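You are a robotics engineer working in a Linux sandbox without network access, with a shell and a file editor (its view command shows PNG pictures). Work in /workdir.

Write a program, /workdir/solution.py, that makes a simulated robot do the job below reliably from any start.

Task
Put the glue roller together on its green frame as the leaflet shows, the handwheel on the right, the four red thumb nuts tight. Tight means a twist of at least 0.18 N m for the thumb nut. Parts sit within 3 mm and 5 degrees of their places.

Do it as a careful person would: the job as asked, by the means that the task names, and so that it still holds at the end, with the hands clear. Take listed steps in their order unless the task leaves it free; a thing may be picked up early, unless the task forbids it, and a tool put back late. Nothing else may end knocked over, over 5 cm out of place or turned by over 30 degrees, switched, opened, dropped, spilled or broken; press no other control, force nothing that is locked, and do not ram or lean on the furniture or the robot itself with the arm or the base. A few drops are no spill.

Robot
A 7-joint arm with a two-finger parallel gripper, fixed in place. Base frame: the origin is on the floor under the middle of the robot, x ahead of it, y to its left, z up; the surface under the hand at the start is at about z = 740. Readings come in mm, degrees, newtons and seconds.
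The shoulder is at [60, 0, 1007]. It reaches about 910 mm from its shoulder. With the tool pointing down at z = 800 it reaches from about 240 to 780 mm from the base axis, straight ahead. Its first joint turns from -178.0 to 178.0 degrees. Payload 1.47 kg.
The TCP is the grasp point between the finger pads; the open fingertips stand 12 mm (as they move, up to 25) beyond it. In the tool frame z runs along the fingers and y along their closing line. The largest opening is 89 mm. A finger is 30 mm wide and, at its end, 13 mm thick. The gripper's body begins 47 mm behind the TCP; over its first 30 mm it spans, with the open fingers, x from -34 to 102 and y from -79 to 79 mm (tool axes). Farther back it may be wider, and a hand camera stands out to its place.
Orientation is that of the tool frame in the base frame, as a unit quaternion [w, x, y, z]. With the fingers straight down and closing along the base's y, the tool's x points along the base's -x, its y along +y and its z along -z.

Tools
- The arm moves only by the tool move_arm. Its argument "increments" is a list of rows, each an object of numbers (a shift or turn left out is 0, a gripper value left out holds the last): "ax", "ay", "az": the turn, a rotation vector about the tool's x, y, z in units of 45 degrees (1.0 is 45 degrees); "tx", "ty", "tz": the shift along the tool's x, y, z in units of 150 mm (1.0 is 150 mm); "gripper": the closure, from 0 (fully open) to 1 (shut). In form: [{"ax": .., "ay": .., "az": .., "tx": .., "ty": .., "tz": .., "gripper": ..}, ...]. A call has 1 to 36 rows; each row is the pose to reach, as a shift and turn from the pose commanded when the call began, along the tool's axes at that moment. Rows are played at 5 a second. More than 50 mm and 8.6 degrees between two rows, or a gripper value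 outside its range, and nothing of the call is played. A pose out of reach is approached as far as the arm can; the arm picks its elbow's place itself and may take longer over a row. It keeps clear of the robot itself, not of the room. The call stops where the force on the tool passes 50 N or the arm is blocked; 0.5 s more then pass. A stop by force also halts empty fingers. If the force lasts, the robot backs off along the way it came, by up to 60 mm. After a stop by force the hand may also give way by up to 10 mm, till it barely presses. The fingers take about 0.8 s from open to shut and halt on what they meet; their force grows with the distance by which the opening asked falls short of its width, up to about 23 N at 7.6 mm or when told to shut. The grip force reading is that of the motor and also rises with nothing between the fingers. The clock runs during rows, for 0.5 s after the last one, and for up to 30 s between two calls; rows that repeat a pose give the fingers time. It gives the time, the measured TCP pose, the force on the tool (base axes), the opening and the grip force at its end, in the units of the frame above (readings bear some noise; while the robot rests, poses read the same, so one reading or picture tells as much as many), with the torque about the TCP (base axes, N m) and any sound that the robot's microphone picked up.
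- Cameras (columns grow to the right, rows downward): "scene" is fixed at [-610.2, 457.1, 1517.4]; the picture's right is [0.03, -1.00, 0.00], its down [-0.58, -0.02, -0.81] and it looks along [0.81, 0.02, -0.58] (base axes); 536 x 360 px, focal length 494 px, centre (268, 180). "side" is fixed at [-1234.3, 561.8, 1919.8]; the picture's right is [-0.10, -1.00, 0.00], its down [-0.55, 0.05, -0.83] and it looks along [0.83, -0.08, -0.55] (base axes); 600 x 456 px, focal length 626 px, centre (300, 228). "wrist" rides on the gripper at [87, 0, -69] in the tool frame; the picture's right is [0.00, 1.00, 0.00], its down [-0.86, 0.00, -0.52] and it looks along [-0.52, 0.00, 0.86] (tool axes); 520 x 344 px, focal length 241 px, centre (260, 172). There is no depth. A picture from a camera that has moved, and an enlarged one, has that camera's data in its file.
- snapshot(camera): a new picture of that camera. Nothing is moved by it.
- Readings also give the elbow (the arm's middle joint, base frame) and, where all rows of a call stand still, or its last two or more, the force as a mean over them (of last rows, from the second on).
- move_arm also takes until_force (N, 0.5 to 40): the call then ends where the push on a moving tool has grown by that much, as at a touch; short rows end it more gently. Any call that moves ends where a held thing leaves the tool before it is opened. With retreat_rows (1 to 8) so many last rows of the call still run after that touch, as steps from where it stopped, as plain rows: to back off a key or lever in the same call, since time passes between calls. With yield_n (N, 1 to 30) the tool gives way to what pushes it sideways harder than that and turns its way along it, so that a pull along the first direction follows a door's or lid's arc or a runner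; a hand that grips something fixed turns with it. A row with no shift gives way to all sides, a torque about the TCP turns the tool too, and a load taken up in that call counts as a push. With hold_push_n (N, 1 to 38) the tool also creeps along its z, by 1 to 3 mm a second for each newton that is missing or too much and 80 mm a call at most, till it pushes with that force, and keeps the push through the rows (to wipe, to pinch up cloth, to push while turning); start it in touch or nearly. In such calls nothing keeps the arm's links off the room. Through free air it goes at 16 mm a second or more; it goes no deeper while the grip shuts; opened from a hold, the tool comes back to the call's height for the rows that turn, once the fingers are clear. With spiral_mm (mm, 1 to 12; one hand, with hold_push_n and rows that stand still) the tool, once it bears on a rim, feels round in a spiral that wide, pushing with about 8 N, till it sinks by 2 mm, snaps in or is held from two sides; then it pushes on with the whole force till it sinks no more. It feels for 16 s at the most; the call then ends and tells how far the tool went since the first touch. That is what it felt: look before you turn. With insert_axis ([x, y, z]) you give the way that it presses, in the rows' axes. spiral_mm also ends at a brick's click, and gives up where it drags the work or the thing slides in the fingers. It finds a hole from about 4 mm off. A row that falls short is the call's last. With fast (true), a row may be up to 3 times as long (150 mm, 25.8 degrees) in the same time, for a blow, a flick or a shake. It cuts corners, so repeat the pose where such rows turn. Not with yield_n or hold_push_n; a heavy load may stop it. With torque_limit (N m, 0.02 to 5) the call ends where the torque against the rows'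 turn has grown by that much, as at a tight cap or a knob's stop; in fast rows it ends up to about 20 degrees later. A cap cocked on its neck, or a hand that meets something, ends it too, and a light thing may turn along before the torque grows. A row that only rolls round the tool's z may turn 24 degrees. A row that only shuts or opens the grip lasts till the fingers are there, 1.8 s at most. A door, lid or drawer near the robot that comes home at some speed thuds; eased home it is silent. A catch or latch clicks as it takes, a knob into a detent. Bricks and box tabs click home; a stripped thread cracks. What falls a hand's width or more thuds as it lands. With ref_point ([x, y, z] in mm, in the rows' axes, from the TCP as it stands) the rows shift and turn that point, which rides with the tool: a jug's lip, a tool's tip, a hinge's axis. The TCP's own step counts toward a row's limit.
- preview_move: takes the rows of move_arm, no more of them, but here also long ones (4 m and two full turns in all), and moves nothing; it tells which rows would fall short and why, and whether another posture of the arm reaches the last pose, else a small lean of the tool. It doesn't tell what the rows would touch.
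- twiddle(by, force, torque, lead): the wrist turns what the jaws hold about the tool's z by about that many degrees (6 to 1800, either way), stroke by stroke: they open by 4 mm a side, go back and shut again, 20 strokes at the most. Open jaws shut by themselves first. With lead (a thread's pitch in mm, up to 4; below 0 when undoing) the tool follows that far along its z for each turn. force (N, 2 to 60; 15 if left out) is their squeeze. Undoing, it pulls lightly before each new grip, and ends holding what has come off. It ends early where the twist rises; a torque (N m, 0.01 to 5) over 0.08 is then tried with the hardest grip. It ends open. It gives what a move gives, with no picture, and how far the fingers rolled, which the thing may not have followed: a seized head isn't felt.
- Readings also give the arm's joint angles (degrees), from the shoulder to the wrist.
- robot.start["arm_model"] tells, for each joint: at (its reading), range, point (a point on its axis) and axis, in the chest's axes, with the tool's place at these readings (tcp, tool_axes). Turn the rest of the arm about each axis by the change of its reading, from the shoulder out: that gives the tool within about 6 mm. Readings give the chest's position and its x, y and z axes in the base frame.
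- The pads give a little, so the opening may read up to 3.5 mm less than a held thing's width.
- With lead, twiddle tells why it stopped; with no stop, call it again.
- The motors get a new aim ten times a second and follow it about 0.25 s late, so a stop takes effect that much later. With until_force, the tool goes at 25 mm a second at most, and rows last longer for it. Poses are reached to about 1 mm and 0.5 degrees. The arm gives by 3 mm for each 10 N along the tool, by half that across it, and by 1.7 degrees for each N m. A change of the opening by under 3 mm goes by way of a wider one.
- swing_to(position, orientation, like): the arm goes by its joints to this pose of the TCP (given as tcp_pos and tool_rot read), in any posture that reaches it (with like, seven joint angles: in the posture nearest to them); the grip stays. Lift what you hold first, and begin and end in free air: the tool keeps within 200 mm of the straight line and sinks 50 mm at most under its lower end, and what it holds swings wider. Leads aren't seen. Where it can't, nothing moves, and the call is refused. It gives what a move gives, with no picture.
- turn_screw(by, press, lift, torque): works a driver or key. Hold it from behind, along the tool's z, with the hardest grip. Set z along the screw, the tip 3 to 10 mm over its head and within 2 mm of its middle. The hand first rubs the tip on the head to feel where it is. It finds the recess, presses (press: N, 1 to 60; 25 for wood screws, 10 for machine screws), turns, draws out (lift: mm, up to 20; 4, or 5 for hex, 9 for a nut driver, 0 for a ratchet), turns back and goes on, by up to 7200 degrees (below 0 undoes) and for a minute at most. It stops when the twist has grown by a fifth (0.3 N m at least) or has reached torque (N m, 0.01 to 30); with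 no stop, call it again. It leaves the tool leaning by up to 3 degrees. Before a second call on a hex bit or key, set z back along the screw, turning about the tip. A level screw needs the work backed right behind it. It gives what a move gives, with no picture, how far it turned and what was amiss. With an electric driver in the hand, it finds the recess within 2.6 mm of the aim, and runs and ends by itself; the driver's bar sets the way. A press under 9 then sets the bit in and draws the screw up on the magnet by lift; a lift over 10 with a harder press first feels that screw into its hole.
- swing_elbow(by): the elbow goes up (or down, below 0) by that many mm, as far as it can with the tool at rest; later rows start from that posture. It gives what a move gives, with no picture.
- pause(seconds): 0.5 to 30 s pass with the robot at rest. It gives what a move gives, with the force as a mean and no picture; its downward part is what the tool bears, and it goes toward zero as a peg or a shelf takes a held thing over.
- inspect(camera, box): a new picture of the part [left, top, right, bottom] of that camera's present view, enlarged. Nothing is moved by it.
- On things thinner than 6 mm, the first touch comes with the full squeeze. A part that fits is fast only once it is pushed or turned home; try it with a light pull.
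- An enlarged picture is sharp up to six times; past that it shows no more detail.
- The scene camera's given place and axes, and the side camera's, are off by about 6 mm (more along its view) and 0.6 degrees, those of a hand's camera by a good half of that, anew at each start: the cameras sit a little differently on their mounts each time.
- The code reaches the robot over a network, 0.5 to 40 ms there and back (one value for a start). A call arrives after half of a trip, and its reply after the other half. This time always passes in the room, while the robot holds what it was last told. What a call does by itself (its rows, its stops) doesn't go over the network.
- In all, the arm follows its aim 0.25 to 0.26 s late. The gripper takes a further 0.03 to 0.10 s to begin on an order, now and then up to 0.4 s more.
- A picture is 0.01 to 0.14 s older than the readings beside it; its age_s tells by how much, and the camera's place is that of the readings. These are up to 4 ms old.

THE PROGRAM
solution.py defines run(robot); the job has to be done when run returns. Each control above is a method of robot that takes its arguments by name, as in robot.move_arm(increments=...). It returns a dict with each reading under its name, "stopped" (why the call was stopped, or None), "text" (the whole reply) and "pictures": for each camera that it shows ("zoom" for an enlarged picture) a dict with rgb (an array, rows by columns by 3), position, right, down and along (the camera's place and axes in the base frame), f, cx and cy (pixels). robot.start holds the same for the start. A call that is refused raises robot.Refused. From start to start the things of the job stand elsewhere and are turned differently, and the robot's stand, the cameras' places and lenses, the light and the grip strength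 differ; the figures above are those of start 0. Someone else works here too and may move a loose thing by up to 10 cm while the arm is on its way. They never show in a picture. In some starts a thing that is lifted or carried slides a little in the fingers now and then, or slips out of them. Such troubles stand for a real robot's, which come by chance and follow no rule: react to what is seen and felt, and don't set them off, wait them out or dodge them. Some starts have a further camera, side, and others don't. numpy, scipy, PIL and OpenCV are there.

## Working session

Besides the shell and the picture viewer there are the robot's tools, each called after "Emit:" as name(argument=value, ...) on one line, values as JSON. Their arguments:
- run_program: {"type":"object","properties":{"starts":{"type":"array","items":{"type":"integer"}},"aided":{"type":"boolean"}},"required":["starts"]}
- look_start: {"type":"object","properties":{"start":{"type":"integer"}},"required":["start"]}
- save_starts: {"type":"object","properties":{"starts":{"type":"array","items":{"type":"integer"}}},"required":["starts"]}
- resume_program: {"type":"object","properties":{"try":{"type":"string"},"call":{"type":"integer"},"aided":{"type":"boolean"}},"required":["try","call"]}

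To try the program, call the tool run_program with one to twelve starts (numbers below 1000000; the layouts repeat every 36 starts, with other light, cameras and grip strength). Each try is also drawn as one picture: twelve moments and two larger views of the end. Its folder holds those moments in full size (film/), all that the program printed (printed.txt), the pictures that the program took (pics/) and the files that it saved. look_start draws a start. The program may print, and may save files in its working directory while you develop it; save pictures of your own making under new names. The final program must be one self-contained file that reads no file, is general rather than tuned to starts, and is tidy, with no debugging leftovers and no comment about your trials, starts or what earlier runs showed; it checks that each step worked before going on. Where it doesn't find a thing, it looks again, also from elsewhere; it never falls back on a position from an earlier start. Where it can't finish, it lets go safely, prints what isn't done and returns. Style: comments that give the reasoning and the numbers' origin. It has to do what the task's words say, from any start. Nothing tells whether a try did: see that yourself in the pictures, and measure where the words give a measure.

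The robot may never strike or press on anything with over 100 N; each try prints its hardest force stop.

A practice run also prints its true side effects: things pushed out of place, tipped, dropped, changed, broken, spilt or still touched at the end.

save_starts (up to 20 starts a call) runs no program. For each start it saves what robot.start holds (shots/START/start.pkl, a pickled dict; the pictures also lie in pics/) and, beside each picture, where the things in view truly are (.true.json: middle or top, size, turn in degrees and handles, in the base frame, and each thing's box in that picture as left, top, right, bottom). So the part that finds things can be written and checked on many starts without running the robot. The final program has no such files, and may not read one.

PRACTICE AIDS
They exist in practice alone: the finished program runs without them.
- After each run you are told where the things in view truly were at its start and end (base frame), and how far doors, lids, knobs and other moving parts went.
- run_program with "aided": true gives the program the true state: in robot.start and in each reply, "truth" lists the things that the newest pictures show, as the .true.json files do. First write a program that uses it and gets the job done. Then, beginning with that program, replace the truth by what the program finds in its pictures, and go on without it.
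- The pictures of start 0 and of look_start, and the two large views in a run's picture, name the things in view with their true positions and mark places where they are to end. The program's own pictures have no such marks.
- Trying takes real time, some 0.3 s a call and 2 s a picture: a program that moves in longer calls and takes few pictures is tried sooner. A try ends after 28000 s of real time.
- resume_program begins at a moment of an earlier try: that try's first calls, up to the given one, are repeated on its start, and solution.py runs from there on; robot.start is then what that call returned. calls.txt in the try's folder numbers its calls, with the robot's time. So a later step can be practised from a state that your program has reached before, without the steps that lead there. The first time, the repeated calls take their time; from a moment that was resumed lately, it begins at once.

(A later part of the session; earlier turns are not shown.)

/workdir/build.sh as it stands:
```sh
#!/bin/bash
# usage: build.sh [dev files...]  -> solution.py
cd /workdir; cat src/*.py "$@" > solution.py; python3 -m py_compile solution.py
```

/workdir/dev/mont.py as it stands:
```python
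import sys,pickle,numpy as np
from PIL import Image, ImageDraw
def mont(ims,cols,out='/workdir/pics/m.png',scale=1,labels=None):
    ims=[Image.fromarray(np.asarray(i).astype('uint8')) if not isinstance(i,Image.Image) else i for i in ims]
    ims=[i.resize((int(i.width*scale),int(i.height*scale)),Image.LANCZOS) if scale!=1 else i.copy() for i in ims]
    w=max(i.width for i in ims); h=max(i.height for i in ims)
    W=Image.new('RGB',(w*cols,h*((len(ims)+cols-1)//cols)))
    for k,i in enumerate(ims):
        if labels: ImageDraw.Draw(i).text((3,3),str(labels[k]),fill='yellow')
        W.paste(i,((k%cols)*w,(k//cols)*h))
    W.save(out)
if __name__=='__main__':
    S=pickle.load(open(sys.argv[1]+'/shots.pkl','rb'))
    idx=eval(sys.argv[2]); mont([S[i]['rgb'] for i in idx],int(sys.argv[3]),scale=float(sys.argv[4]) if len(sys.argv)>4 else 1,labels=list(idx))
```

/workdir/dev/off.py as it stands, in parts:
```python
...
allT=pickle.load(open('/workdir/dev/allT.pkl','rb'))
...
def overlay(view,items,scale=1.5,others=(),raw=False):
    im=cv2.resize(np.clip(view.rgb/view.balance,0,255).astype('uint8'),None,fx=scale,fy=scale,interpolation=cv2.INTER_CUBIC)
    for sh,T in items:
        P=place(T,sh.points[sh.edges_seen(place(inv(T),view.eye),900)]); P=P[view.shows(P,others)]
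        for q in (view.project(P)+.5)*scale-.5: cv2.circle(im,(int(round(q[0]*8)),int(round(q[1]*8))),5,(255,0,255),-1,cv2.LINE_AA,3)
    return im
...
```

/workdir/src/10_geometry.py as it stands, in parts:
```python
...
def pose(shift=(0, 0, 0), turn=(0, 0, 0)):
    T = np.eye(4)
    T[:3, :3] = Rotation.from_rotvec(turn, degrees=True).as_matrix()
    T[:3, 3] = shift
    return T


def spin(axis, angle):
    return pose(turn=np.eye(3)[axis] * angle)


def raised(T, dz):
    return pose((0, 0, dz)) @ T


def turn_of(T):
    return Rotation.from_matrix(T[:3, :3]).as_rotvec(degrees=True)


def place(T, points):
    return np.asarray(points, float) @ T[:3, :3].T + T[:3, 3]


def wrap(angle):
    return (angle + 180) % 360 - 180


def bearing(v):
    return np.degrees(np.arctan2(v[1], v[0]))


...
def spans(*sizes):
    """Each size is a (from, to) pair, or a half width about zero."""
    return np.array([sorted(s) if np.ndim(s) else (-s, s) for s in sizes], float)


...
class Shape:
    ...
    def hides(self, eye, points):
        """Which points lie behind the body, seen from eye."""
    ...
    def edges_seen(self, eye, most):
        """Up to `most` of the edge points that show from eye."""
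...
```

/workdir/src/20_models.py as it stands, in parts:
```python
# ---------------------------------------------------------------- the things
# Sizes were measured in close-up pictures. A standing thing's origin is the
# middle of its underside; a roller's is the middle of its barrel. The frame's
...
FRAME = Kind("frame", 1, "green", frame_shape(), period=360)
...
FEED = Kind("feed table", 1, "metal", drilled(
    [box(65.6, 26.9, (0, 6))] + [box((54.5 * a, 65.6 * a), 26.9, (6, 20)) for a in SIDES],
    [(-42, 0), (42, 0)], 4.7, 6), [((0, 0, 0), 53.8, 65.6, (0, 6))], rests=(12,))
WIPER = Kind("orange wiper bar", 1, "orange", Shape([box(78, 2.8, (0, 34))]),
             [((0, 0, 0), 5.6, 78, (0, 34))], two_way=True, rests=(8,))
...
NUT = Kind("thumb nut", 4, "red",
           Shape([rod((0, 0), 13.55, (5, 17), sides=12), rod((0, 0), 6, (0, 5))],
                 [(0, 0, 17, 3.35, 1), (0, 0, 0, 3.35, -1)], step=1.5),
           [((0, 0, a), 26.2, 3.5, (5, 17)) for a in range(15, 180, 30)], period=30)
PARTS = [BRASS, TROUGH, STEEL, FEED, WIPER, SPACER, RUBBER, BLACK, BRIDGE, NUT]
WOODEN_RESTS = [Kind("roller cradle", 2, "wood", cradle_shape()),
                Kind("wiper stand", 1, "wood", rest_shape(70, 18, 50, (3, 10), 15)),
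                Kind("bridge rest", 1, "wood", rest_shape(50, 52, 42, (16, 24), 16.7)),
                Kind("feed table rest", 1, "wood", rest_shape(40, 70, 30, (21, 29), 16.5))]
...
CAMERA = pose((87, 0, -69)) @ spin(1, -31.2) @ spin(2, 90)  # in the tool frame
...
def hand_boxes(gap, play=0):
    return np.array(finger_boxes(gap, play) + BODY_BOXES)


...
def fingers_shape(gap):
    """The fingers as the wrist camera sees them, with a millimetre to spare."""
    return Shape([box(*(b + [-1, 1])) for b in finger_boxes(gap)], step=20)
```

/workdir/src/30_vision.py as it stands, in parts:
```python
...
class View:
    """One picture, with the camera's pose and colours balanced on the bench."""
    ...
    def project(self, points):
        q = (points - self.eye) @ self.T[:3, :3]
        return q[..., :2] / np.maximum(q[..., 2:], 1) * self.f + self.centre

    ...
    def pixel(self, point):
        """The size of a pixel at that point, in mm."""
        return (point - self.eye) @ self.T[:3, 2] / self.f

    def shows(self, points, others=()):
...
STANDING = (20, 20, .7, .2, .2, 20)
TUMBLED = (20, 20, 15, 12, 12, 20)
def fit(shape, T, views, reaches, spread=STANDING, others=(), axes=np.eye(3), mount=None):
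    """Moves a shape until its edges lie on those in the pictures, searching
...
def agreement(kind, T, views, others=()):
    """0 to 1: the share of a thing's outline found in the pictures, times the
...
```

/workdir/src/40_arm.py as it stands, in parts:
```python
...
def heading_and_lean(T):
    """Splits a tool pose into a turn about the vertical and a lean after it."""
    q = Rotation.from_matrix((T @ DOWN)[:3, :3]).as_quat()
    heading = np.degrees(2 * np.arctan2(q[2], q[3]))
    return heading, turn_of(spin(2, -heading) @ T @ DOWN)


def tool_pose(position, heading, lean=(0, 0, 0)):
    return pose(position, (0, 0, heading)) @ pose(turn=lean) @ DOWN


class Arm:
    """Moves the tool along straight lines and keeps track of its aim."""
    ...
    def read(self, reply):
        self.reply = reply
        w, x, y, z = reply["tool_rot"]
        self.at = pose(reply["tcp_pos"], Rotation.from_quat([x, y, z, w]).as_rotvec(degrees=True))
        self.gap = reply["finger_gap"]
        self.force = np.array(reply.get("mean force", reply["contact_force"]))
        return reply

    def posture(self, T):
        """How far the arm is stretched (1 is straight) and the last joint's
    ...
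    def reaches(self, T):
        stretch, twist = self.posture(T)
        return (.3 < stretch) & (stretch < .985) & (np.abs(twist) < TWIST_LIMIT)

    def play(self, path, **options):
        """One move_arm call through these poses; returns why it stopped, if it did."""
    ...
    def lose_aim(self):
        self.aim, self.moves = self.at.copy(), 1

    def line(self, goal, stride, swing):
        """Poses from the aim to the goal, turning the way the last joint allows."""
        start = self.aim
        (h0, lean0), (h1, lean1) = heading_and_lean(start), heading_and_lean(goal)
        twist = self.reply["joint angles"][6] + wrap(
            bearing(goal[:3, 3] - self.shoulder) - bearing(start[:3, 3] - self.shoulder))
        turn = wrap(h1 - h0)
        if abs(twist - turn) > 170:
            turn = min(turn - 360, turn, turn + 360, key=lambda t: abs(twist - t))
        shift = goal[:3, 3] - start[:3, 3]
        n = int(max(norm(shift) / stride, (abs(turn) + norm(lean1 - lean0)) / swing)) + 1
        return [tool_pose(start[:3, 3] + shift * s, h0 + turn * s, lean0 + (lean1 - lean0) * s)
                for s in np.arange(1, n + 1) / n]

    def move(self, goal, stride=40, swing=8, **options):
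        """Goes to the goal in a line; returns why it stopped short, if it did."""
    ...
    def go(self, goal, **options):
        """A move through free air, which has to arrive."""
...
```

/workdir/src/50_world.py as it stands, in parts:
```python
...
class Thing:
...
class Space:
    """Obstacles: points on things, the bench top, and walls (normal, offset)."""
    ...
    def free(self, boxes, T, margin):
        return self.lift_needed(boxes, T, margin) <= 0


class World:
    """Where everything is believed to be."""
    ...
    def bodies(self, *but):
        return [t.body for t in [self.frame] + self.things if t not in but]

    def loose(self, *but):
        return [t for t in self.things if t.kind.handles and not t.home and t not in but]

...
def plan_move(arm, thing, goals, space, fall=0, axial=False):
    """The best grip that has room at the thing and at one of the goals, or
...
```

```bash
cd /workdir; cat > src/60_hand.py <<'E'
# ---------------------------------------------------------------- travelling and looking

class Hand:
    """The gripper with its camera: gets about among the things and looks at them."""

    def __init__(self, robot):
        self.robot, self.arm = robot, Arm(robot)
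        self.world = None
        self.held, self.hold = None, None  # the thing in the fingers, and its pose in the tool's axes
        self.mount, self.balance = np.eye(4), None

    def boxes(self):
        boxes = hand_boxes(round(self.arm.gap))
        if self.held is None:
            return boxes
        corners = place(self.hold, self.held.kind.shape.corners)
        return np.vstack([boxes, [np.c_[corners.min(0), corners.max(0)]]])

    def way_out(self, T, space):
        """From T straight up as far as need be or the arm reaches, then in
        toward the robot until there is room to turn at cruising height."""
        arm, boxes = self.arm, self.boxes()
        lowest = place(T, boxes[:, [0, 1, 2], Space.CORNERS].reshape(-1, 3))[:, 2].min()
        rise = max(self.world.level + CRUISE - lowest, 0)
        up = raised(T, max([z for z in np.linspace(0, rise, 20) if arm.reaches(raised(T, z))], default=0))
        aloft = raised(T, rise)
        inward = (arm.shoulder - T[:3, 3]) * [1, 1, 0]
        turning = np.array([spans(125, 125, (lowest - T[2, 3], 300))])
        for _ in range(20):
            if arm.posture(aloft)[0] < .97 and space.free(turning, pose(aloft[:3, 3]), 5):
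                break
            aloft = pose(15 * inward / norm(inward)) @ aloft
        return [up, aloft]

    def travel(self, goal):
        """To a pose that is free from above: directly if the way is clear, else over the top."""
        arm, space = self.arm, self.world.space(self.held)
        direct = all(arm.posture(T)[0] < .985 and space.free(self.boxes(), T, 10) for T in arm.line(goal, 15, 8))
        route = [] if direct else self.way_out(arm.aim, space) + self.way_out(goal, space)[::-1]
        for T in route + [goal]:
            if not np.allclose(T, arm.aim, atol=.02):
                arm.go(T)

    def shoot(self, points=None, zoom=1, at=None):
        """A picture by the hand's camera: enlarged on the points, or about a pixel."""
        size = np.array([520, 344])
        at = size / 2 if at is None else np.array(at)
        if points is not None:
            q = place(inv(self.arm.at @ CAMERA), points)
            uv = np.clip(q[:, :2] / np.maximum(q[:, 2:], 20) * FOCAL + size / 2, 0, size)
            at, zoom = (uv.min(0) + uv.max(0)) / 2, np.clip((size / (np.ptp(uv, axis=0) + 30)).min(), 1, 5)
        half = size / 2 / zoom
        at = np.clip(at, half, size - half)
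        reply = self.robot.inspect(camera="wrist", box=[float(v) for v in (*at - half, *at + half)])
        fingers = fingers_shape(round(self.arm.gap)), self.arm.at
        view = View(reply["pictures"]["zoom"], self.mount, fingers, self.balance)
        self.balance = view.balance
        return view

    def stations(self, target, elevation, distance, above_centre=12):
        """Reachable tool poses, all round, whose camera sees the target from
        that elevation; a little above the picture's centre is clear of the fingers."""
        found = []
        for heading in range(0, 360, 15):
            T = tool_pose((0, 0, 0), heading, (0, elevation - above_centre - 58.8, 0))
            camera = T @ CAMERA @ spin(0, above_centre)
            T[:3, 3] = target - camera[:3, 2] * distance - camera[:3, 3]
            if self.arm.reaches(T):
                found.append(T)
        return found

    def look_at(self, points, elevation, but=None, unlike=()):
        """Goes where most of these points show, from another side than the
        views `unlike`, and takes an enlarged picture. None if there is no such place."""
        world, target = self.world, (points.min(0) + points.max(0)) / 2
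        space, others = world.space(self.held), world.bodies(but, self.held)
        sample = points[::len(points) // 30 + 1]
        nearest = 170 + .8 * norm(np.ptp(points, axis=0))

        def merit(T):
            eye = (T @ CAMERA)[:3, 3]
            ray = (eye - target) / norm(eye - target)
            hidden = np.zeros(len(sample), bool)
            for shape, P in others:
                if norm((P[:3, 3] - target)[:2]) < 280:
                    hidden |= shape.hides(place(inv(P), eye), place(inv(P), sample))
            alike = max([ray @ (v.eye - target) / norm(v.eye - target) for v in unlike], default=0)
            turn = abs(self.arm.posture(T)[1] - self.arm.reply["joint angles"][6])
            return -3 * hidden.mean() - 2 * max(alike - .8, 0) - turn / 900 - norm(eye - target) / 1500

        for lower in (0, 15, 30):
            found = [T for distance in (nearest, nearest + 70, nearest + 160)
                     for T in self.stations(target, elevation - lower, distance) if space.free(self.boxes(), T, 15)]
            if found:
                self.travel(max(found, key=merit))
                return self.shoot(np.vstack([points + d for d in 12 * np.vstack([np.eye(3), -np.eye(3)])]))
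        return None

    def calibrate(self, frame):
        """Fits the frame, and with it the camera's true seat on the hand, to
        views from above and from three sides."""
        target = place(frame, (0, -15, 70))
        toward = bearing(self.arm.shoulder - target)
        views = []
        for side, elevation in ((0, 85), (-115, 55), (0, 58), (115, 55)):
            options = self.stations(target, elevation, 330, 0) or self.stations(target, elevation - 15, 330, 0)
            self.arm.go(min(options, key=lambda T: abs(wrap(heading_and_lean(T)[0] - toward - side))))
            views.append(self.shoot(zoom=1.5))
        frame, self.mount = fit(FRAME.shape, frame, views, (8, 6, 5, 4, 3, 2, 2, 1.5, 1, 1),
                                (20, 20, 10, .05, .05, 20), mount=self.mount)
        return frame, agreement(FRAME, frame, views) or 0
E
sed -i 's/^CAMERA = .*/&\nFOCAL = 241/' src/20_models.py
cat > dev/hook.py <<'E'
import pickle,time
np.set_printoptions(suppress=True,precision=2,linewidth=200)
KINDS={k.name:k for k in PARTS}
def true_pose(t):
    k=KINDS[t['name']]; return pose(t['centre'],(0,0,t['yaw']))@pose(-k.shape.middle)
def true_world(truth,F):
    W=World(Thing(FRAME,F))
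    for t in truth:
        if t['name'] in KINDS: W.things.append(Thing(KINDS[t['name']],true_pose(t)))
    for k,p in zip([0,0,1,2,3],[(-280,-80),(-280,5),(0,120),(360,100),(400,-45)]): W.things.append(Thing(WOODEN_RESTS[k],F@pose((*p,0))))
    W.clutter=place(F,[(x,158+z*.305,z) for x in range(-575,-140,5) for z in range(0,295,5)])
    W.walls=[(F[:3,1],F[:3,1]@F[:3,3]+295),(F[:3,0],F[:3,0]@F[:3,3]+726)]
    W.top=np.array([[-620,640],[-160,270.]])
    return W
def frame_of(truth):
    w=[t for t in truth if t['name']=='orange wiper bar'][0]
    return pose([*w['centre'][:2],740],(0,0,w['yaw']))@pose((0,-120,0))
NPIC=[0]
def keep(view,items,name,others=()):
    im=np.ascontiguousarray(np.clip(view.rgb/view.balance,0,255).astype('uint8'))
    for sh,T in items:
        P=place(T,sh.points[sh.edges_seen(place(inv(T),view.eye),900)]); P=P[view.shows(P,others)]
        for q in view.project(P): cv2.circle(im,(int(round(q[0]*8)),int(round(q[1]*8))),5,(255,0,255),-1,cv2.LINE_AA,3)
    cv2.imwrite(f'v{NPIC[0]:03d}_{name}.jpg',im[...,::-1]); NPIC[0]+=1
def d6(T): return np.r_[T[:3,3],turn_of(T)].round(1).tolist()
E
cat > dev/e4.py <<'E'
def run(robot):
    hand=Hand(robot); arm=hand.arm; truth=robot.start['truth']
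    F,ag=hand.calibrate(frame_of(truth)); W=hand.world=true_world(truth,F); print('frame',ag,d6(hand.mount))
    for st in STEPS:
        kind=st.kind; c=[t for t in W.loose() if t.kind is kind]
        if not c: break
        th=c[0]; T0=th.T; G=F@pose(st.seat)
        views=[hand.look_at(th.skin,85,th)]; views.append(hand.look_at(th.skin,58,th,views))
        th.T=fit(kind.shape,th.T,views,(6,4,3,2,1.5,1,1),TUMBLED if kind is FEED else STANDING,W.bodies(th))
        print('==',kind.name,'seen',d6(inv(T0)@th.T),round(agreement(kind,th.T,views,W.bodies(th)) or 0,2))
        p=plan_move(arm,th,[G@S for S in kind.symmetries],W.space(th),st.fall,kind is NUT)
        if p is None: print('no plan'); continue
        T=th.T@p.grip.T; w=p.grip.width
        hand.travel(raised(T,LIFT_OFF)); arm.fingers(w+2*p.play); g0=arm.gap
        arm.go(raised(T,35)); s=arm.move(T,stride=3,until_force=5)
        arm.fingers(0); print(' asked',w+2*p.play,'got',g0,'closed',arm.gap,arm.reply['gripper_force'],s,arm.force)
        hand.held,hand.hold=th,inv(p.grip.T)
        arm.go(raised(T,LIFT_OFF),stride=10); print(' lifted',arm.gap,arm.force,arm.reply['wrist_torque'])
        rise=st.entry-st.seat[2]
        hand.travel(raised(p.goal,rise+(28 if st.entry==144 else 12))@inv(hand.hold))
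        P=arm.at@hand.hold; v=hand.shoot(place(P,kind.shape.corners))
        P2=fit(kind.shape,P,[v],(4,3,2,1.5,1,1,.7),(5,.3,3,.5,8,.5),axes=arm.at[:3,:3])
        keep(v,[(kind.shape,P2),(FRAME.shape,F)],'hold'); print(' in hand',d6(inv(arm.at)@P2@inv(hand.hold)),round(agreement(kind,P2,[v]) or 0,2))
        hand.hold=inv(arm.at)@P2
        E=p.goal@inv(hand.hold)
        arm.go(raised(E,rise+3),stride=5); print(' entry err',d6(inv(p.goal)@arm.at@hand.hold))
        end=raised(E,p.fall if p.fall else -2)
        for k in range(6):
            s=arm.move(end,stride=1.5,until_force=5); e=inv(G)@arm.at@hand.hold
            print(' down',d6(inv(p.goal)@arm.at@hand.hold),F[:3,:3].T@arm.force,(s or '')[:40])
            if not s or e[2,3]<2 or (kind is NUT and e[2,3]<14.5): break
            r=arm.play([arm.aim]*10,hold_push_n=6,spiral_mm=2); print('  spiral',r,d6(inv(p.goal)@arm.at@hand.hold),arm.reply['text'][-300:]); arm.lose_aim()
        if kind is NUT:
            for k in range(6):
                r=arm.read(robot.twiddle(by=1800,lead=1,torque=.3)); arm.lose_aim(); print('  twiddle',r['stopped'],d6(inv(p.goal)@arm.at@hand.hold),r['text'][-400:])
                if r['stopped']: break
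        arm.fingers(w+2*RELEASE_PLAY); hand.held=None; th.T=p.goal; th.home=True
        arm.go(raised(arm.aim,max(rise,30)),stride=8)
        views=[hand.look_at(th.skin,60,th)]; views.append(hand.look_at(th.skin,50,th,views))
        P=fit(kind.shape,th.T,views,(5,4,3,2,1.5,1,1),(3,3,5,3,3,3),W.bodies(th))
        print(' seated',d6(inv(p.goal)@P),round(agreement(kind,P,views,W.bodies(th)) or 0,2)); keep(views[0],[(kind.shape,P)],'seat',W.bodies(th))
E
./build.sh dev/hook.py dev/e4.py
```

```text
(no output)
```

Emit:
run_program(starts=[1], aided=true)

```text
start 1: the program crashed; ended at 705 s after 253 calls; force stops 0; side effects: gr press is still touched; picture: runs/010_start1/film.png
truly, at the start (base frame, mm): steel glue roller middle [65.0, 472.0, 778.0], turned -45.0 degrees; rubber roller middle [117.0, 541.0, 778.0], turned -45.0 degrees; glue trough middle [212.0, 562.0, 754.0], turned -36.0 degrees; feed table middle [699.0, 75.0, 750.0], turned -127.0 degrees; orange wiper bar middle [396.0, 424.0, 765.0], turned -45.0 degrees; brass bearing block middle [453.0, 210.0, 750.0], turned -136.0 degrees; white spacer block middle [559.0, 106.0, 777.0], turned -92.0 degrees; black bearing block middle [139.0, 331.0, 751.0], turned -154.0 degrees; bridge bar middle [619.0, 173.0, 761.0], turned -45.0 degrees; brass bearing block middle [211.0, 434.0, 750.0], turned 51.0 degrees; white spacer block middle [652.0, 304.0, 777.0], turned 128.0 degrees; black bearing block middle [586.0, -63.0, 751.0], turned 160.0 degrees; bridge bar middle [654.0, 138.0, 761.0], turned -45.0 degrees; thumb nut middle [421.0, 120.0, 748.0], turned 54.0 degrees; thumb nut middle [526.0, 215.0, 748.0], turned -119.0 degrees; thumb nut middle [546.0, 361.0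, 748.0], turned 152.0 degrees
truly, at the end (base frame, mm): steel glue roller middle [320.0, 331.0, 789.0], turned -45.0 degrees; rubber roller middle [311.0, 341.0, 888.0], turned 135.0 degrees; glue trough middle [311.0, 339.0, 766.0], turned -44.0 degrees; feed table middle [699.0, 75.0, 750.0], turned -127.0 degrees; orange wiper bar middle [327.0, 355.0, 818.0], turned -50.0 degrees; brass bearing block middle [251.0, 399.0, 780.0], turned -45.0 degrees; white spacer block middle [251.0, 400.0, 827.0], turned -45.0 degrees; black bearing block middle [139.0, 331.0, 751.0], turned -154.0 degrees; bridge bar middle [619.0, 173.0, 761.0], turned -45.0 degrees; brass bearing block middle [371.0, 280.0, 780.0], turned 135.0 degrees; white spacer block middle [371.0, 280.0, 872.0], turned 134.0 degrees; black bearing block middle [586.0, -63.0, 751.0], turned 160.0 degrees; bridge bar middle [654.0, 138.0, 761.0], turned -45.0 degrees; thumb nut middle [421.0, 120.0, 748.0], turned 54.0 degrees; thumb nut middle [526.0, 215.0, 748.0], turned -119.0 degrees; thumb nut middle [546.0, 361.0, 748.0], turned 152.0 degrees
13.5]
elbow: [-6.3, -16.4, 1296.4]
joints allow a turn about the tool's z of: [220.0, -220.0]
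the tool went since the first touch: [0.2, 0.2, -2.1]
chest position: [-0.2, -0.0, 1007.0]
chest axes: [[1.0, 0.0, 0.0002], [0.0, 1.0, 0.0], [-0.0002, 0.0, 1.0]]
 down [0.6, -1.2, 48.6, 0.1, -1.0, -0.1] [-1.69 -1.28  1.5 ] stopped in row 3: the force on the tool 
  spiral None [0.1, -0.8, 47.3, 0.1, -0.2, -0.1] .5, -23.0, 16.0, 154.0, 14.2, 29.1, -13.5]
elbow: [-6.4, -17.1, 1297.3]
joints allow a turn about the tool's z of: [220.0, -220.0]
the tool went since the first touch: [-0.6, 0.4, -1.4]
chest position: [-0.1, -0.1, 1007.0]
chest axes: [[1.0, 0.0, 0.0002], [0.0, 1.0, 0.0001], [-0.0002, -0.0001, 1.0]]
 down [0.2, -0.7, 47.2, 0.1, -0.4, -0.1] [-1.13 -1.84  1.  ] stopped in row 4: the force on the tool 
  spiral None [-0.0, -0.6, 46.5, -0.2, 0.1, 2.5] s: [27.6, -23.1, 14.6, 154.5, 14.6, 28.6, -16.6]
elbow: [-8.4, -21.0, 1295.7]
joints allow a turn about the tool's z of: [220.0, -220.0]
the tool went since the first touch: [-0.3, -0.9, -1.0]
chest position: [-0.1, -0.0, 1007.0]
chest axes: [[1.0, 0.0, 0.0001], [0.0, 1.0, 0.0], [-0.0001, 0.0, 1.0]]
 down [-0.2, -0.6, 46.2, -0.1, 0.0, 1.5] [ 0.43 -0.56  0.8 ] stopped in row 4: the force on the tool 
  spiral None [1.1, -0.9, 45.2, 0.1, -1.2, 1.2] 7.9, -22.5, 13.8, 154.1, 15.8, 28.9, -16.7]
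elbow: [-1.5, -18.3, 1298.6]
joints allow a turn about the tool's z of: [220.0, -220.0]
the tool went since the first touch: [0.7, 0.2, -1.0]
chest position: [-0.1, -0.1, 1007.0]
chest axes: [[1.0, 0.0, 0.0001], [0.0, 1.0, 0.0001], [-0.0001, -0.0001, 1.0]]
 seated [0.7, -0.2, -0.6, 0.1, -0.4, -0.7] 0.26
== rubber roller seen [0.3, 0.9, -1.1, -0.0, -0.0, -0.1] 0.92
 asked 60 got 60.0 closed 43.2 23.0 None [-1.22 -0.39  0.4 ]
 lifted 43.2 [ 0.22 -0.07 -3.  ] [-0.03, -0.01, -0.04]
Traceback (most recent call last):
  File "solution.py", line 1074, in run
    hand.travel(raised(p.goal,rise+(28 if st.entry==144 else 12))@inv(hand.hold))
    ~~~~~~~~~~~^^^^^^^^^^^^^^^^^^^^^^^^^^^^^^^^^^^^^^^^^^^^^^^^^^^^^^^^^^^^^^^^^^
  File "solution.py", line 960, in travel
    arm.go(T)
    ~~~~~~^^^
  File "solution.py", line 707, in go
    raise Trouble("the arm fell short of a pose")
<run_path>.Trouble: the arm fell short of a pose
```

```bash
cd /workdir/runs/010_start1; grep -v "^elbow\|^chest\|^joints" printed.txt | cut -c1-150 | sed 's/stopped in row \([0-9]*\).*/STOP\1/; s/\(spiral[^]]*]\).*/\1/' | head -120; python -c "
import glob,sys; sys.path.insert(0,'/workdir/dev')
from mont import *
f=sorted(glob.glob('v*.jpg')); mont([Image.open(x) for x in f],4,scale=.8,labels=f)"
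```

```text
frame 0.8231322638387397 [-0.3, 0.9, -1.7, -0.5, -0.0, -0.0]
== brass bearing block seen [-0.8, 1.0, -2.0, 0.1, -0.1, 0.1] 0.72
 asked 35.6 got 35.9 closed 19.6 23.0 None [0.18 0.17 0.  ]
 lifted 19.6 [ 0.02 -0.22 -0.82] [0.0, 0.0, 0.01]
 in hand [-0.4, 0.7, -1.3, 0.3, -0.2, 0.3] 0.88
 entry err [-0.1, -0.5, 117.9, -0.1, 0.3, 0.0]
 down [-0.6, 0.4, 115.3, -0.1, 0.3, 0.0] [ 0.07 -0.78  1.  ] STOP6
  spiral STOP10
the tool went since the first touch: [-0.2, -1.4, -78.1]
STOP10
 down [0.1, -0.3, 37.1, 0.1, 0.3, 0.0] [ 1.09 -1.88  1.93] STOP3
  spiral None [0.0, -0.8, 37.9, -0.2, 0.3, 0.4]
the tool went since the first touch: [-0.4, -0.1, 0.8]
 down [0.1, -0.7, 36.9, -0.2, 0.3, 0.9] [ 1.12 -3.07  4.12] STOP4
  spiral STOP10
the tool went since the first touch: [0.1, -0.4, 0.1]
STOP10
 down [-0.2, 0.1, 37.1, 0.4, 0.5, -0.0] [ 1.25 -0.9   0.97] 
 seated [0.3, -0.1, -0.4, 0.3, -0.4, -0.3] 0.91
== brass bearing block seen [0.5, -0.2, -1.3, -0.0, -0.0, -0.4] 0.37
 asked 26.6 got 26.1 closed 19.7 23.0 None [ 0.02 -0.19  0.35]
 lifted 19.7 [-0.02 -0.31 -0.75] [0.0, 0.03, -0.01]
 in hand [-0.6, 0.4, -1.0, -0.1, 0.1, -0.1] 0.91
 entry err [-0.1, -0.6, 118.4, -0.2, 0.1, -0.1]
 down [0.0, -0.4, 36.8, -0.2, 0.1, -0.1] [ 0.63  0.19 -0.1 ] 
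 seated [0.1, -0.0, -0.5, -0.0, 0.5, -0.1] 0.91
== glue trough seen [0.4, 0.6, -1.0, 0.1, -0.1, -0.3] 0.76
 asked 66.8 got 66.0 closed 58.1 22.9 None [0.12 0.17 0.09]
 lifted 58.1 [ 0.2   0.22 -1.43] [-0.02, -0.03, -0.03]
 in hand [0.0, 0.0, -1.2, -0.1, 0.1, -0.1] 0.52
 entry err [-0.0, 0.7, 7.9, 0.2, 0.2, -0.1]
 down [-0.1, 0.2, -0.1, 0.1, -0.0, 0.1] [ 0.07 -0.21  0.5 ] STOP8
 seated [-0.8, 0.4, -1.9, -0.0, -0.0, -0.1] 0.72
== steel glue roller seen [0.2, 0.3, -1.1, 0.0, -0.0, -0.1] 0.89
 asked 60 got 60.4 closed 43.4 22.2 None [-0.07 -0.13  0.19]
 lifted 43.4 [-0.11 -0.09 -5.16] [-0.05, -0.06, 0.01]
 in hand [-0.3, 0.0, -1.4, -0.0, -0.5, -0.1] 0.85
 entry err [-0.1, 0.2, 8.9, 0.1, -0.1, 0.2]
 down [-0.3, 0.0, 0.9, 0.1, 0.3, 0.3] [ 0.64 -0.64 -5.4 ] STOP9
 seated [0.3, 0.9, -0.2, 0.6, -0.2, 0.3] 0.83
== feed table seen [-0.0, 0.5, -1.3, 0.3, 0.2, -0.2] 0.89
no plan
== orange wiper bar seen [0.5, 0.5, -0.8, 0.1, -0.0, -0.1] 0.99
 asked 21.6 got 22.3 closed 6.1 22.5 None [-0.14 -0.04  0.01]
 lifted 6.1 [-0.18 -0.47 -0.24] [-0.03, -0.01, -0.01]
 in hand [-0.1, 0.5, -1.4, 0.3, 1.6, 0.1] 0
 entry err [0.6, -0.1, 106.4, 0.1, 0.2, -0.0]
 down [0.7, 0.2, 101.8, 0.3, -0.4, -0.2] [-0.28 -0.57  0.2 ] STOP6
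  spiral STOP10
the tool went since the first touch: [-2.9, 3.1, -26.9]
STOP10
 down [2.1, 2.0, 69.7, 0.3, -7.7, -0.6] [-0.35  0.49  0.  ] STOP7
  spiral STOP10
the tool went since the first touch: [0.0, 1.2, -33.2]
STOP10
 down [3.2, 3.1, 33.5, -0.0, -9.7, -0.5] [-0.5   0.49  0.6 ] STOP4
  spiral None [3.0, 3.7, 32.4, -0.2, -9.6, -0.9]
the tool went since the first touch: [0.3, 0.4, -0.8]
 down [2.7, 3.8, 32.5, -0.3, -9.3, -0.5] [ 0.29 -1.7   1.7 ] STOP3
  spiral STOP10
the tool went since the first touch: [-1.5, -3.0, -9.2]
STOP10
 down [-3.8, 1.6, 23.0, 0.4, 0.2, 1.7] [0.35 1.2  0.3 ] STOP4
  spiral None [-3.6, 2.4, 20.8, 0.1, 0.7, 1.5]
joint angles: [31.2, 6.5, 18.4, 131.4, 10.5, 41.9, -94.8]
the tool went since the first touch: [0.7, 0.0, -2.8]
 down [-3.7, 2.4, 20.8, 0.0, 0.7, 1.2] [0.99 1.27 0.7 ] STOP3
  spiral None [-3.6, -5.2, 20.4, 0.3, 0.1, -3.1]
the tool went since the first touch: [-5.8, -5.4, 0.0]
 seated [-1.1, -1.7, 0.2, -2.2, 0.6, 0.1] 0.23
== white spacer block seen [0.5, 0.2, -0.3, 0.0, 0.1, -0.5] 0.89
 asked 35.6 got 36.0 closed 19.7 22.7 None [ 0.04 -0.04  0.11]
 lifted 19.7 [ 0.08  0.15 -0.44] [0.04, 0.01, 0.02]
 in hand [0.4, 0.7, -0.5, -0.0, 0.4, 0.5] 0.71
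 entry err [-0.3, 0.0, 97.3, -0.1, 0.1, -0.1]
 down [-0.3, -0.1, 95.0, -0.1, 0.1, -0.1] [0.71 0.57 0.3 ] STOP5
  spiral None [-0.2, -0.3, 14.9, 0.4, 0.6, -0.3]
the tool went since the first touch: [0.0, -0.8, -80.1]
 down [-0.1, 0.2, 0.1, 0.1, 0.2, -0.2] [-1.06 -0.36 -0.2 ] STOP13
 seated [-0.3, 0.1, -0.4, -0.0, -0.1, 0.1] 0.79
== white spacer block seen [-0.1, -0.1, -0.4, -0.1, 0.0, -0.4] 0.88
 asked 35.6 got 35.9 closed 19.8 23.3 None [ 0.01 -0.11  0.2 ]
 lifted 19.8 [-0.07 -0.15 -0.28] [-0.04, -0.02, -0.03]
 in hand [-0.4, 0.9, 0.5, 0.4, 0.2, -0.2] 0.88
 entry err [-0.8, 0.2, 97.8, -0.0, 0.3, 0.4]
 down [-0.8, -0.3, 94.9, -0.0, 0.3, 0.4] [-0.14 -0.42  0.2 ] STOP6
  spiral STOP10
the tool went since the first touch: [-2.3, -0.9, -11.9]
STOP10
 down [-0.1, -2.8, 60.2, -0.6, 0.5, 0.1] [-0.99 -0.   -1.4 ] STOP7
  spiral STOP10
the tool went since the first touch: [0.0, -1.1, -7.8]
STOP10
 down [-0.5, -2.1, 51.1, -0.8, 0.1, -0.1] [ 0.71 -0.42 -0.2 ] STOP4
  spiral None [0.5, -1.0, 48.8, 0.3, -0.9, -0.8]
the tool went since the first touch: [0.2, 0.2, -2.1]
 down [0.6, -1.2, 48.6, 0.1, -1.0, -0.1] [-1.69 -1.28  1.5 ] STOP3
  spiral None [0.1, -0.8, 47.3, 0.1, -0.2, -0.1]
the tool went since the first touch: [-0.6, 0.4, -1.4]
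 down [0.2, -0.7, 47.2, 0.1, -0.4, -0.1] [-1.13 -1.84  1.  ] STOP4
  spiral None [-0.0, -0.6, 46.5, -0.2, 0.1, 2.5]
the tool went since the first touch: [-0.3, -0.9, -1.0]
 down [-0.2, -0.6, 46.2, -0.1, 0.0, 1.5] [ 0.43 -0.56  0.8 ] STOP4
  spiral None [1.1, -0.9, 45.2, 0.1, -1.2, 1.2]
the tool went since the first touch: [0.7, 0.2, -1.0]
 seated [0.7, -0.2, -0.6, 0.1, -0.4, -0.7] 0.26
== rubber roller seen [0.3, 0.9, -1.1, -0.0, -0.0, -0.1] 0.92
 asked 60 got 60.0 closed 43.2 23.0 None [-1.22 -0.39  0.4 ]
 lifted 43.2 [ 0.22 -0.07 -3.  ] [-0.03, -0.01, -0.04]
Traceback (most recent call last):
  File "solution.py", line 1074, in run
    hand.travel(raised(p.goal,rise+(28 if st.entry==144 else 12))@inv(hand.hold))
    ~~~~~~~~~~~^^^^^^^^^^^^^^^^^^^^^^^^^^^^^^^^^^^^^^^^^^^^^^^^^^^^^^^^^^^^^^^^^^
  File "solution.py", line 960, in travel
    arm.go(T)
    ~~~~~~^^^
```

View /workdir/pics/m.png

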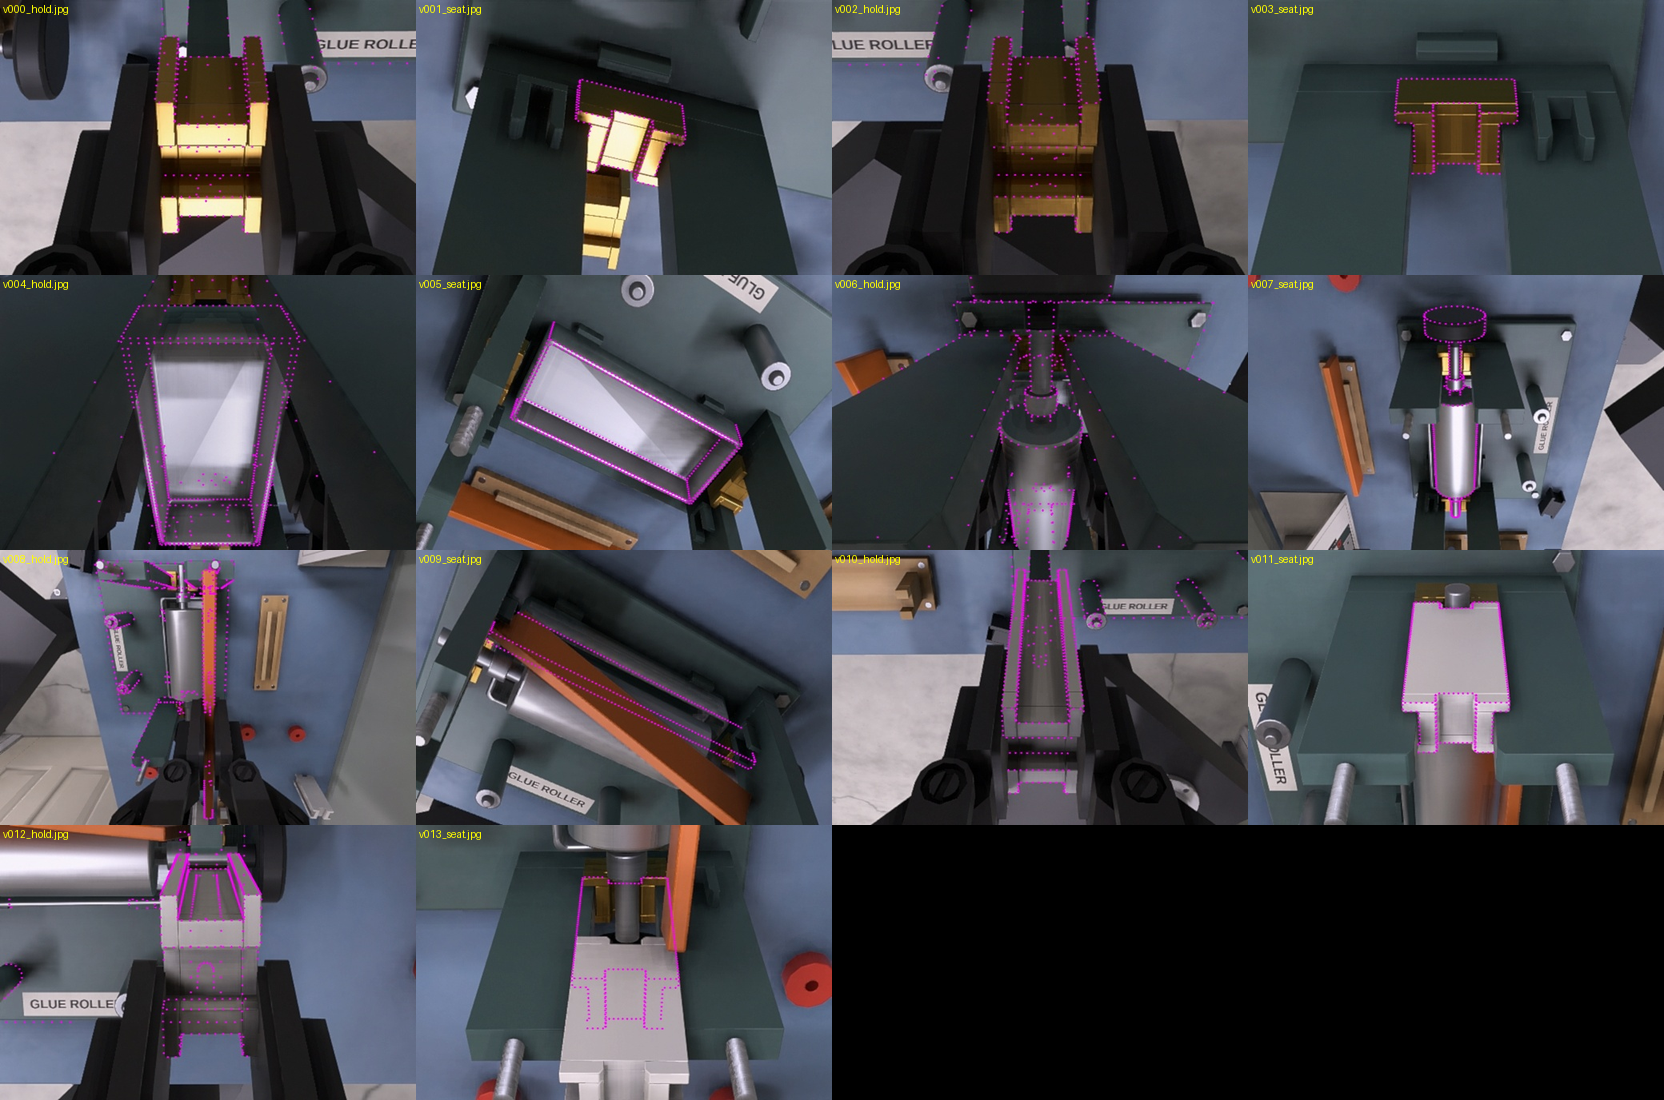

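```bash
cd /workdir
cp /tmp/p.py dev/ptest.py; cp /tmp/t.py dev/dtest.py
python - <<'E'
import pickle
A=pickle.load(open('/workdir/dev/allT.pkl','rb'))
seen=set()
for t in A[1]:
    if t['name'] not in seen: seen.add(t['name']); print({k:v for k,v in t.items() if k in('name','size','centre')})
E
cat > dev/e5.py <<'E'
def run(robot):
    hand=Hand(robot); arm=hand.arm; truth=robot.start['truth']
    F=frame_of(truth); hand.world=true_world(truth,F); out=[]
    toward=bearing(arm.shoulder-F[:3,3])
    def go(target,side,e,d,z):
        o=[T for T in hand.stations(place(F,target),e,d,0) if hand.world.space().free(hand.boxes(),T,15)]
        if not o: print('none',side,e,d); return
        hand.travel(min(o,key=lambda T: abs(wrap(heading_and_lean(T)[0]-toward-side)))); v=hand.shoot(zoom=z); out.append(((side,e,d),v.__dict__|{'fingers':[]},arm.at,arm.gap))
    for side,e in ((0,85),(-115,55),(0,58),(115,55)): go((0,-15,70),side,e,330,1.5)
    for side,e in ((115,80),(0,80),(-115,80)): go((0,-15,70),side,e,480,2.2)
    for x in(-85,85):
        for side,e in ((-115,60),(0,70),(115,60)): go((x,0,144),side,e,170,1.7)
    pickle.dump((F,out),open('cal.pkl','wb'))
E
./build.sh dev/hook.py dev/e5.py
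```

```text
{'name': 'steel glue roller', 'centre': [65.0, 472.0, 778.0], 'size': [226.0, 52.0, 52.0]}
{'name': 'rubber roller', 'centre': [117.0, 541.0, 778.0], 'size': [202.0, 44.0, 44.0]}
{'name': 'glue trough', 'centre': [212.0, 562.0, 754.0], 'size': [136.0, 58.0, 28.0]}
{'name': 'feed table', 'centre': [699.0, 75.0, 750.0], 'size': [132.0, 54.0, 20.0]}
{'name': 'orange wiper bar', 'centre': [396.0, 424.0, 765.0], 'size': [156.0, 6.0, 34.0]}
{'name': 'brass bearing block', 'centre': [453.0, 210.0, 750.0], 'size': [20.0, 34.0, 20.0]}
{'name': 'white spacer block', 'centre': [559.0, 106.0, 777.0], 'size': [20.0, 34.0, 74.0]}
{'name': 'black bearing block', 'centre': [139.0, 331.0, 751.0], 'size': [20.0, 34.0, 22.0]}
{'name': 'bridge bar', 'centre': [619.0, 173.0, 761.0], 'size': [20.0, 94.0, 9.0]}
{'name': 'thumb nut', 'centre': [421.0, 120.0, 748.0], 'size': [27.0, 27.0, 17.0]}
```

Emit:
run_program(starts=[1,2], aided=true)

```text
start 1: the program ran to its end; ended at 57 s after 27 calls; force stops 0; side effects: none; picture: runs/011_start1/film.png
truly, at the start (base frame, mm): steel glue roller middle [65.0, 472.0, 778.0], turned -45.0 degrees; rubber roller middle [117.0, 541.0, 778.0], turned -45.0 degrees; glue trough middle [212.0, 562.0, 754.0], turned -36.0 degrees; feed table middle [699.0, 75.0, 750.0], turned -127.0 degrees; orange wiper bar middle [396.0, 424.0, 765.0], turned -45.0 degrees; brass bearing block middle [453.0, 210.0, 750.0], turned -136.0 degrees; white spacer block middle [559.0, 106.0, 777.0], turned -92.0 degrees; black bearing block middle [139.0, 331.0, 751.0], turned -154.0 degrees; bridge bar middle [619.0, 173.0, 761.0], turned -45.0 degrees; brass bearing block middle [211.0, 434.0, 750.0], turned 51.0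 degrees; white spacer block middle [652.0, 304.0, 777.0], turned 128.0 degrees; black bearing block middle [586.0, -63.0, 751.0], turned 160.0 degrees; bridge bar middle [654.0, 138.0, 761.0], turned -45.0 degrees; thumb nut middle [421.0, 120.0, 748.0], turned 54.0 degrees; thumb nut middle [526.0, 215.0, 748.0], turned -119.0 degrees; thumb nut middle [546.0, 361.0, 748.0], turned 152.0 degrees
truly, at the end (base frame, mm): steel glue roller middle [65.0, 472.0, 778.0], turned -45.0 degrees; rubber roller middle [117.0, 541.0, 778.0], turned -45.0 degrees; glue trough middle [212.0, 562.0, 754.0], turned -36.0 degrees; feed table middle [699.0, 75.0, 750.0], turned -127.0 degrees; orange wiper bar middle [396.0, 424.0, 765.0], turned -45.0 degrees; brass bearing block middle [453.0, 210.0, 750.0], turned -136.0 degrees; white spacer block middle [559.0, 106.0, 777.0], turned -92.0 degrees; black bearing block middle [139.0, 331.0, 751.0], turned -154.0 degrees; bridge bar middle [619.0, 173.0, 761.0], turned -45.0 degrees; brass bearing block middle [211.0, 434.0, 750.0], turned 51.0 degrees; white spacer block middle [652.0, 304.0, 777.0], turned 128.0 degrees; black bearing block middle [586.0, -63.0, 751.0], turned 160.0 degrees; bridge bar middle [654.0, 138.0, 761.0], turned -45.0 degrees; thumb nut middle [421.0, 120.0, 748.0], turned 54.0 degrees; thumb nut middle [526.0, 215.0, 748.0], turned -119.0 degrees; thumb nut middle [546.0, 361.0, 748.0], turned 152.0 degrees

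start 2: the program ran to its end; ended at 58 s after 28 calls; force stops 0; side effects: none; picture: runs/011_start2/film.png
truly, at the start (base frame, mm): steel glue roller middle [529.0, 388.0, 778.0], turned -90.0 degrees; rubber roller middle [616.0, 400.0, 778.0], turned -90.0 degrees; glue trough middle [699.0, 324.0, 754.0], turned -88.0 degrees; feed table middle [712.0, -345.0, 750.0], turned -17.0 degrees; orange wiper bar middle [730.0, 120.0, 765.0], turned -90.0 degrees; brass bearing block middle [703.0, -108.0, 750.0], turned 106.0 degrees; white spacer block middle [690.0, -24.0, 777.0], turned 19.0 degrees; black bearing block middle [580.0, -84.0, 751.0], turned -171.0 degrees; bridge bar middle [710.0, -215.0, 761.0], turned -90.0 degrees; brass bearing block middle [480.0, 125.0, 750.0], turned 94.0 degrees; white spacer block middle [466.0, -345.0, 777.0], turned -113.0 degrees; black bearing block middle [691.0, 101.0, 751.0], turned -144.0 degrees; bridge bar middle [710.0, -265.0, 761.0], turned -90.0 degrees; thumb nut middle [566.0, -35.0, 748.0], turned -91.0 degrees; thumb nut middle [607.0, -148.0, 748.0], turned 109.0 degrees; thumb nut middle [847.0, 101.0, 748.0], turned -161.0 degrees
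truly, at the end (base frame, mm): steel glue roller middle [529.0, 388.0, 778.0], turned -90.0 degrees; rubber roller middle [616.0, 400.0, 778.0], turned -90.0 degrees; glue trough middle [699.0, 324.0, 754.0], turned -88.0 degrees; feed table middle [712.0, -345.0, 750.0], turned -17.0 degrees; orange wiper bar middle [730.0, 120.0, 765.0], turned -90.0 degrees; brass bearing block middle [703.0, -108.0, 750.0], turned 106.0 degrees; white spacer block middle [690.0, -24.0, 777.0], turned 19.0 degrees; black bearing block middle [580.0, -84.0, 751.0], turned -171.0 degrees; bridge bar middle [710.0, -215.0, 761.0], turned -90.0 degrees; brass bearing block middle [480.0, 125.0, 750.0], turned 94.0 degrees; white spacer block middle [466.0, -345.0, 777.0], turned -113.0 degrees; black bearing block middle [691.0, 101.0, 751.0], turned -144.0 degrees; bridge bar middle [710.0, -265.0, 761.0], turned -90.0 degrees; thumb nut middle [566.0, -35.0, 748.0], turned -91.0 degrees; thumb nut middle [607.0, -148.0, 748.0], turned 109.0 degrees; thumb nut middle [847.0, 101.0, 748.0], turned -161.0 degrees
```

```bash
cd /workdir; cat > /tmp/c.py <<'E'
exec(open('/workdir/dev/off.py').read())
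for s in (1,2):
    F,out=pickle.load(open(f'runs/011_start{s}/cal.pkl','rb')); V=[]
    for tag,d,at,gap in out:
        v=View.__new__(View); v.__dict__.update(d); v.fingers=[(fingers_shape(round(gap)),at)]; V.append(v)
    for name,idx in [('330',range(4)),('330+480',range(7)),('330+170',[0,1,2,3,7,8,9,10,11,12]),('170',range(7,13)),('all',range(13)),('some',[0,1,3,5,7,11])]:
        U=[V[i] for i in idx]
        for v in U: v.T=v.given.copy()
        T,M=fit(FRAME.shape,F,U,(8,6,5,4,3,2,2,1.5,1,1,.7,.7),(20,20,10,.05,.05,20),mount=np.eye(4))
        print(s,name,'F',(inv(F)@T)[:3,3],turn_of(inv(F)@T)[2].round(2),'M',M[:3,3],turn_of(M),round(agreement(FRAME,T,U),2))
    if s==1: mont([overlay(v,[(FRAME.shape,T)],1.5) for v in U[2:6]],2)
E
python /tmp/c.py
```

```text
1 330 F [0.35 0.69 0.27] -0.12 M [-0.34  0.93 -1.68] [-0.45  0.   -0.  ] 0.83
1 330+480 F [0.46 0.7  0.25] -0.16 M [-0.22  0.9  -1.63] [-0.45 -0.02  0.02] 0.82
1 330+170 F [0.26 0.63 0.43] -0.02 M [-0.79  0.85 -2.04] [-0.49  0.08 -0.07] 0.81
1 170 F [0.24 0.6  0.77] -0.03 M [-0.8   0.98 -2.44] [-0.51  0.08 -0.06] 0.81
1 all F [0.29 0.65 0.24] -0.01 M [-0.65  0.96 -1.88] [-0.45  0.05 -0.09] 0.81
1 some F [0.28 0.69 0.52] 0.04 M [-0.53  0.93 -1.83] [-0.45  0.02 -0.15] 0.8
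2 330 F [-0.16  0.65  0.12] 0.02 M [-0.65 -0.8   3.97] [0.22 0.01 0.03] 0.82
2 330+480 F [-0.26  0.75 -0.22] 0.2 M [-1.34 -0.62  4.18] [ 0.29  0.14 -0.13] 0.83
2 330+170 F [-0.25  0.66  0.09] 0.01 M [-0.75 -0.39  3.83] [0.27 0.03 0.05] 0.81
2 170 F [-0.26  0.63  1.49] -0.0 M [-0.73  0.24  2.49] [0.25 0.02 0.06] 0.8
2 all F [-0.26  0.69 -0.18] 0.01 M [-0.91 -0.41  4.13] [0.31 0.07 0.04] 0.81
2 some F [-0.31  0.64 -0.17] 0.04 M [-0.82 -0.46  4.01] [0.29 0.07 0.01] 0.8
```

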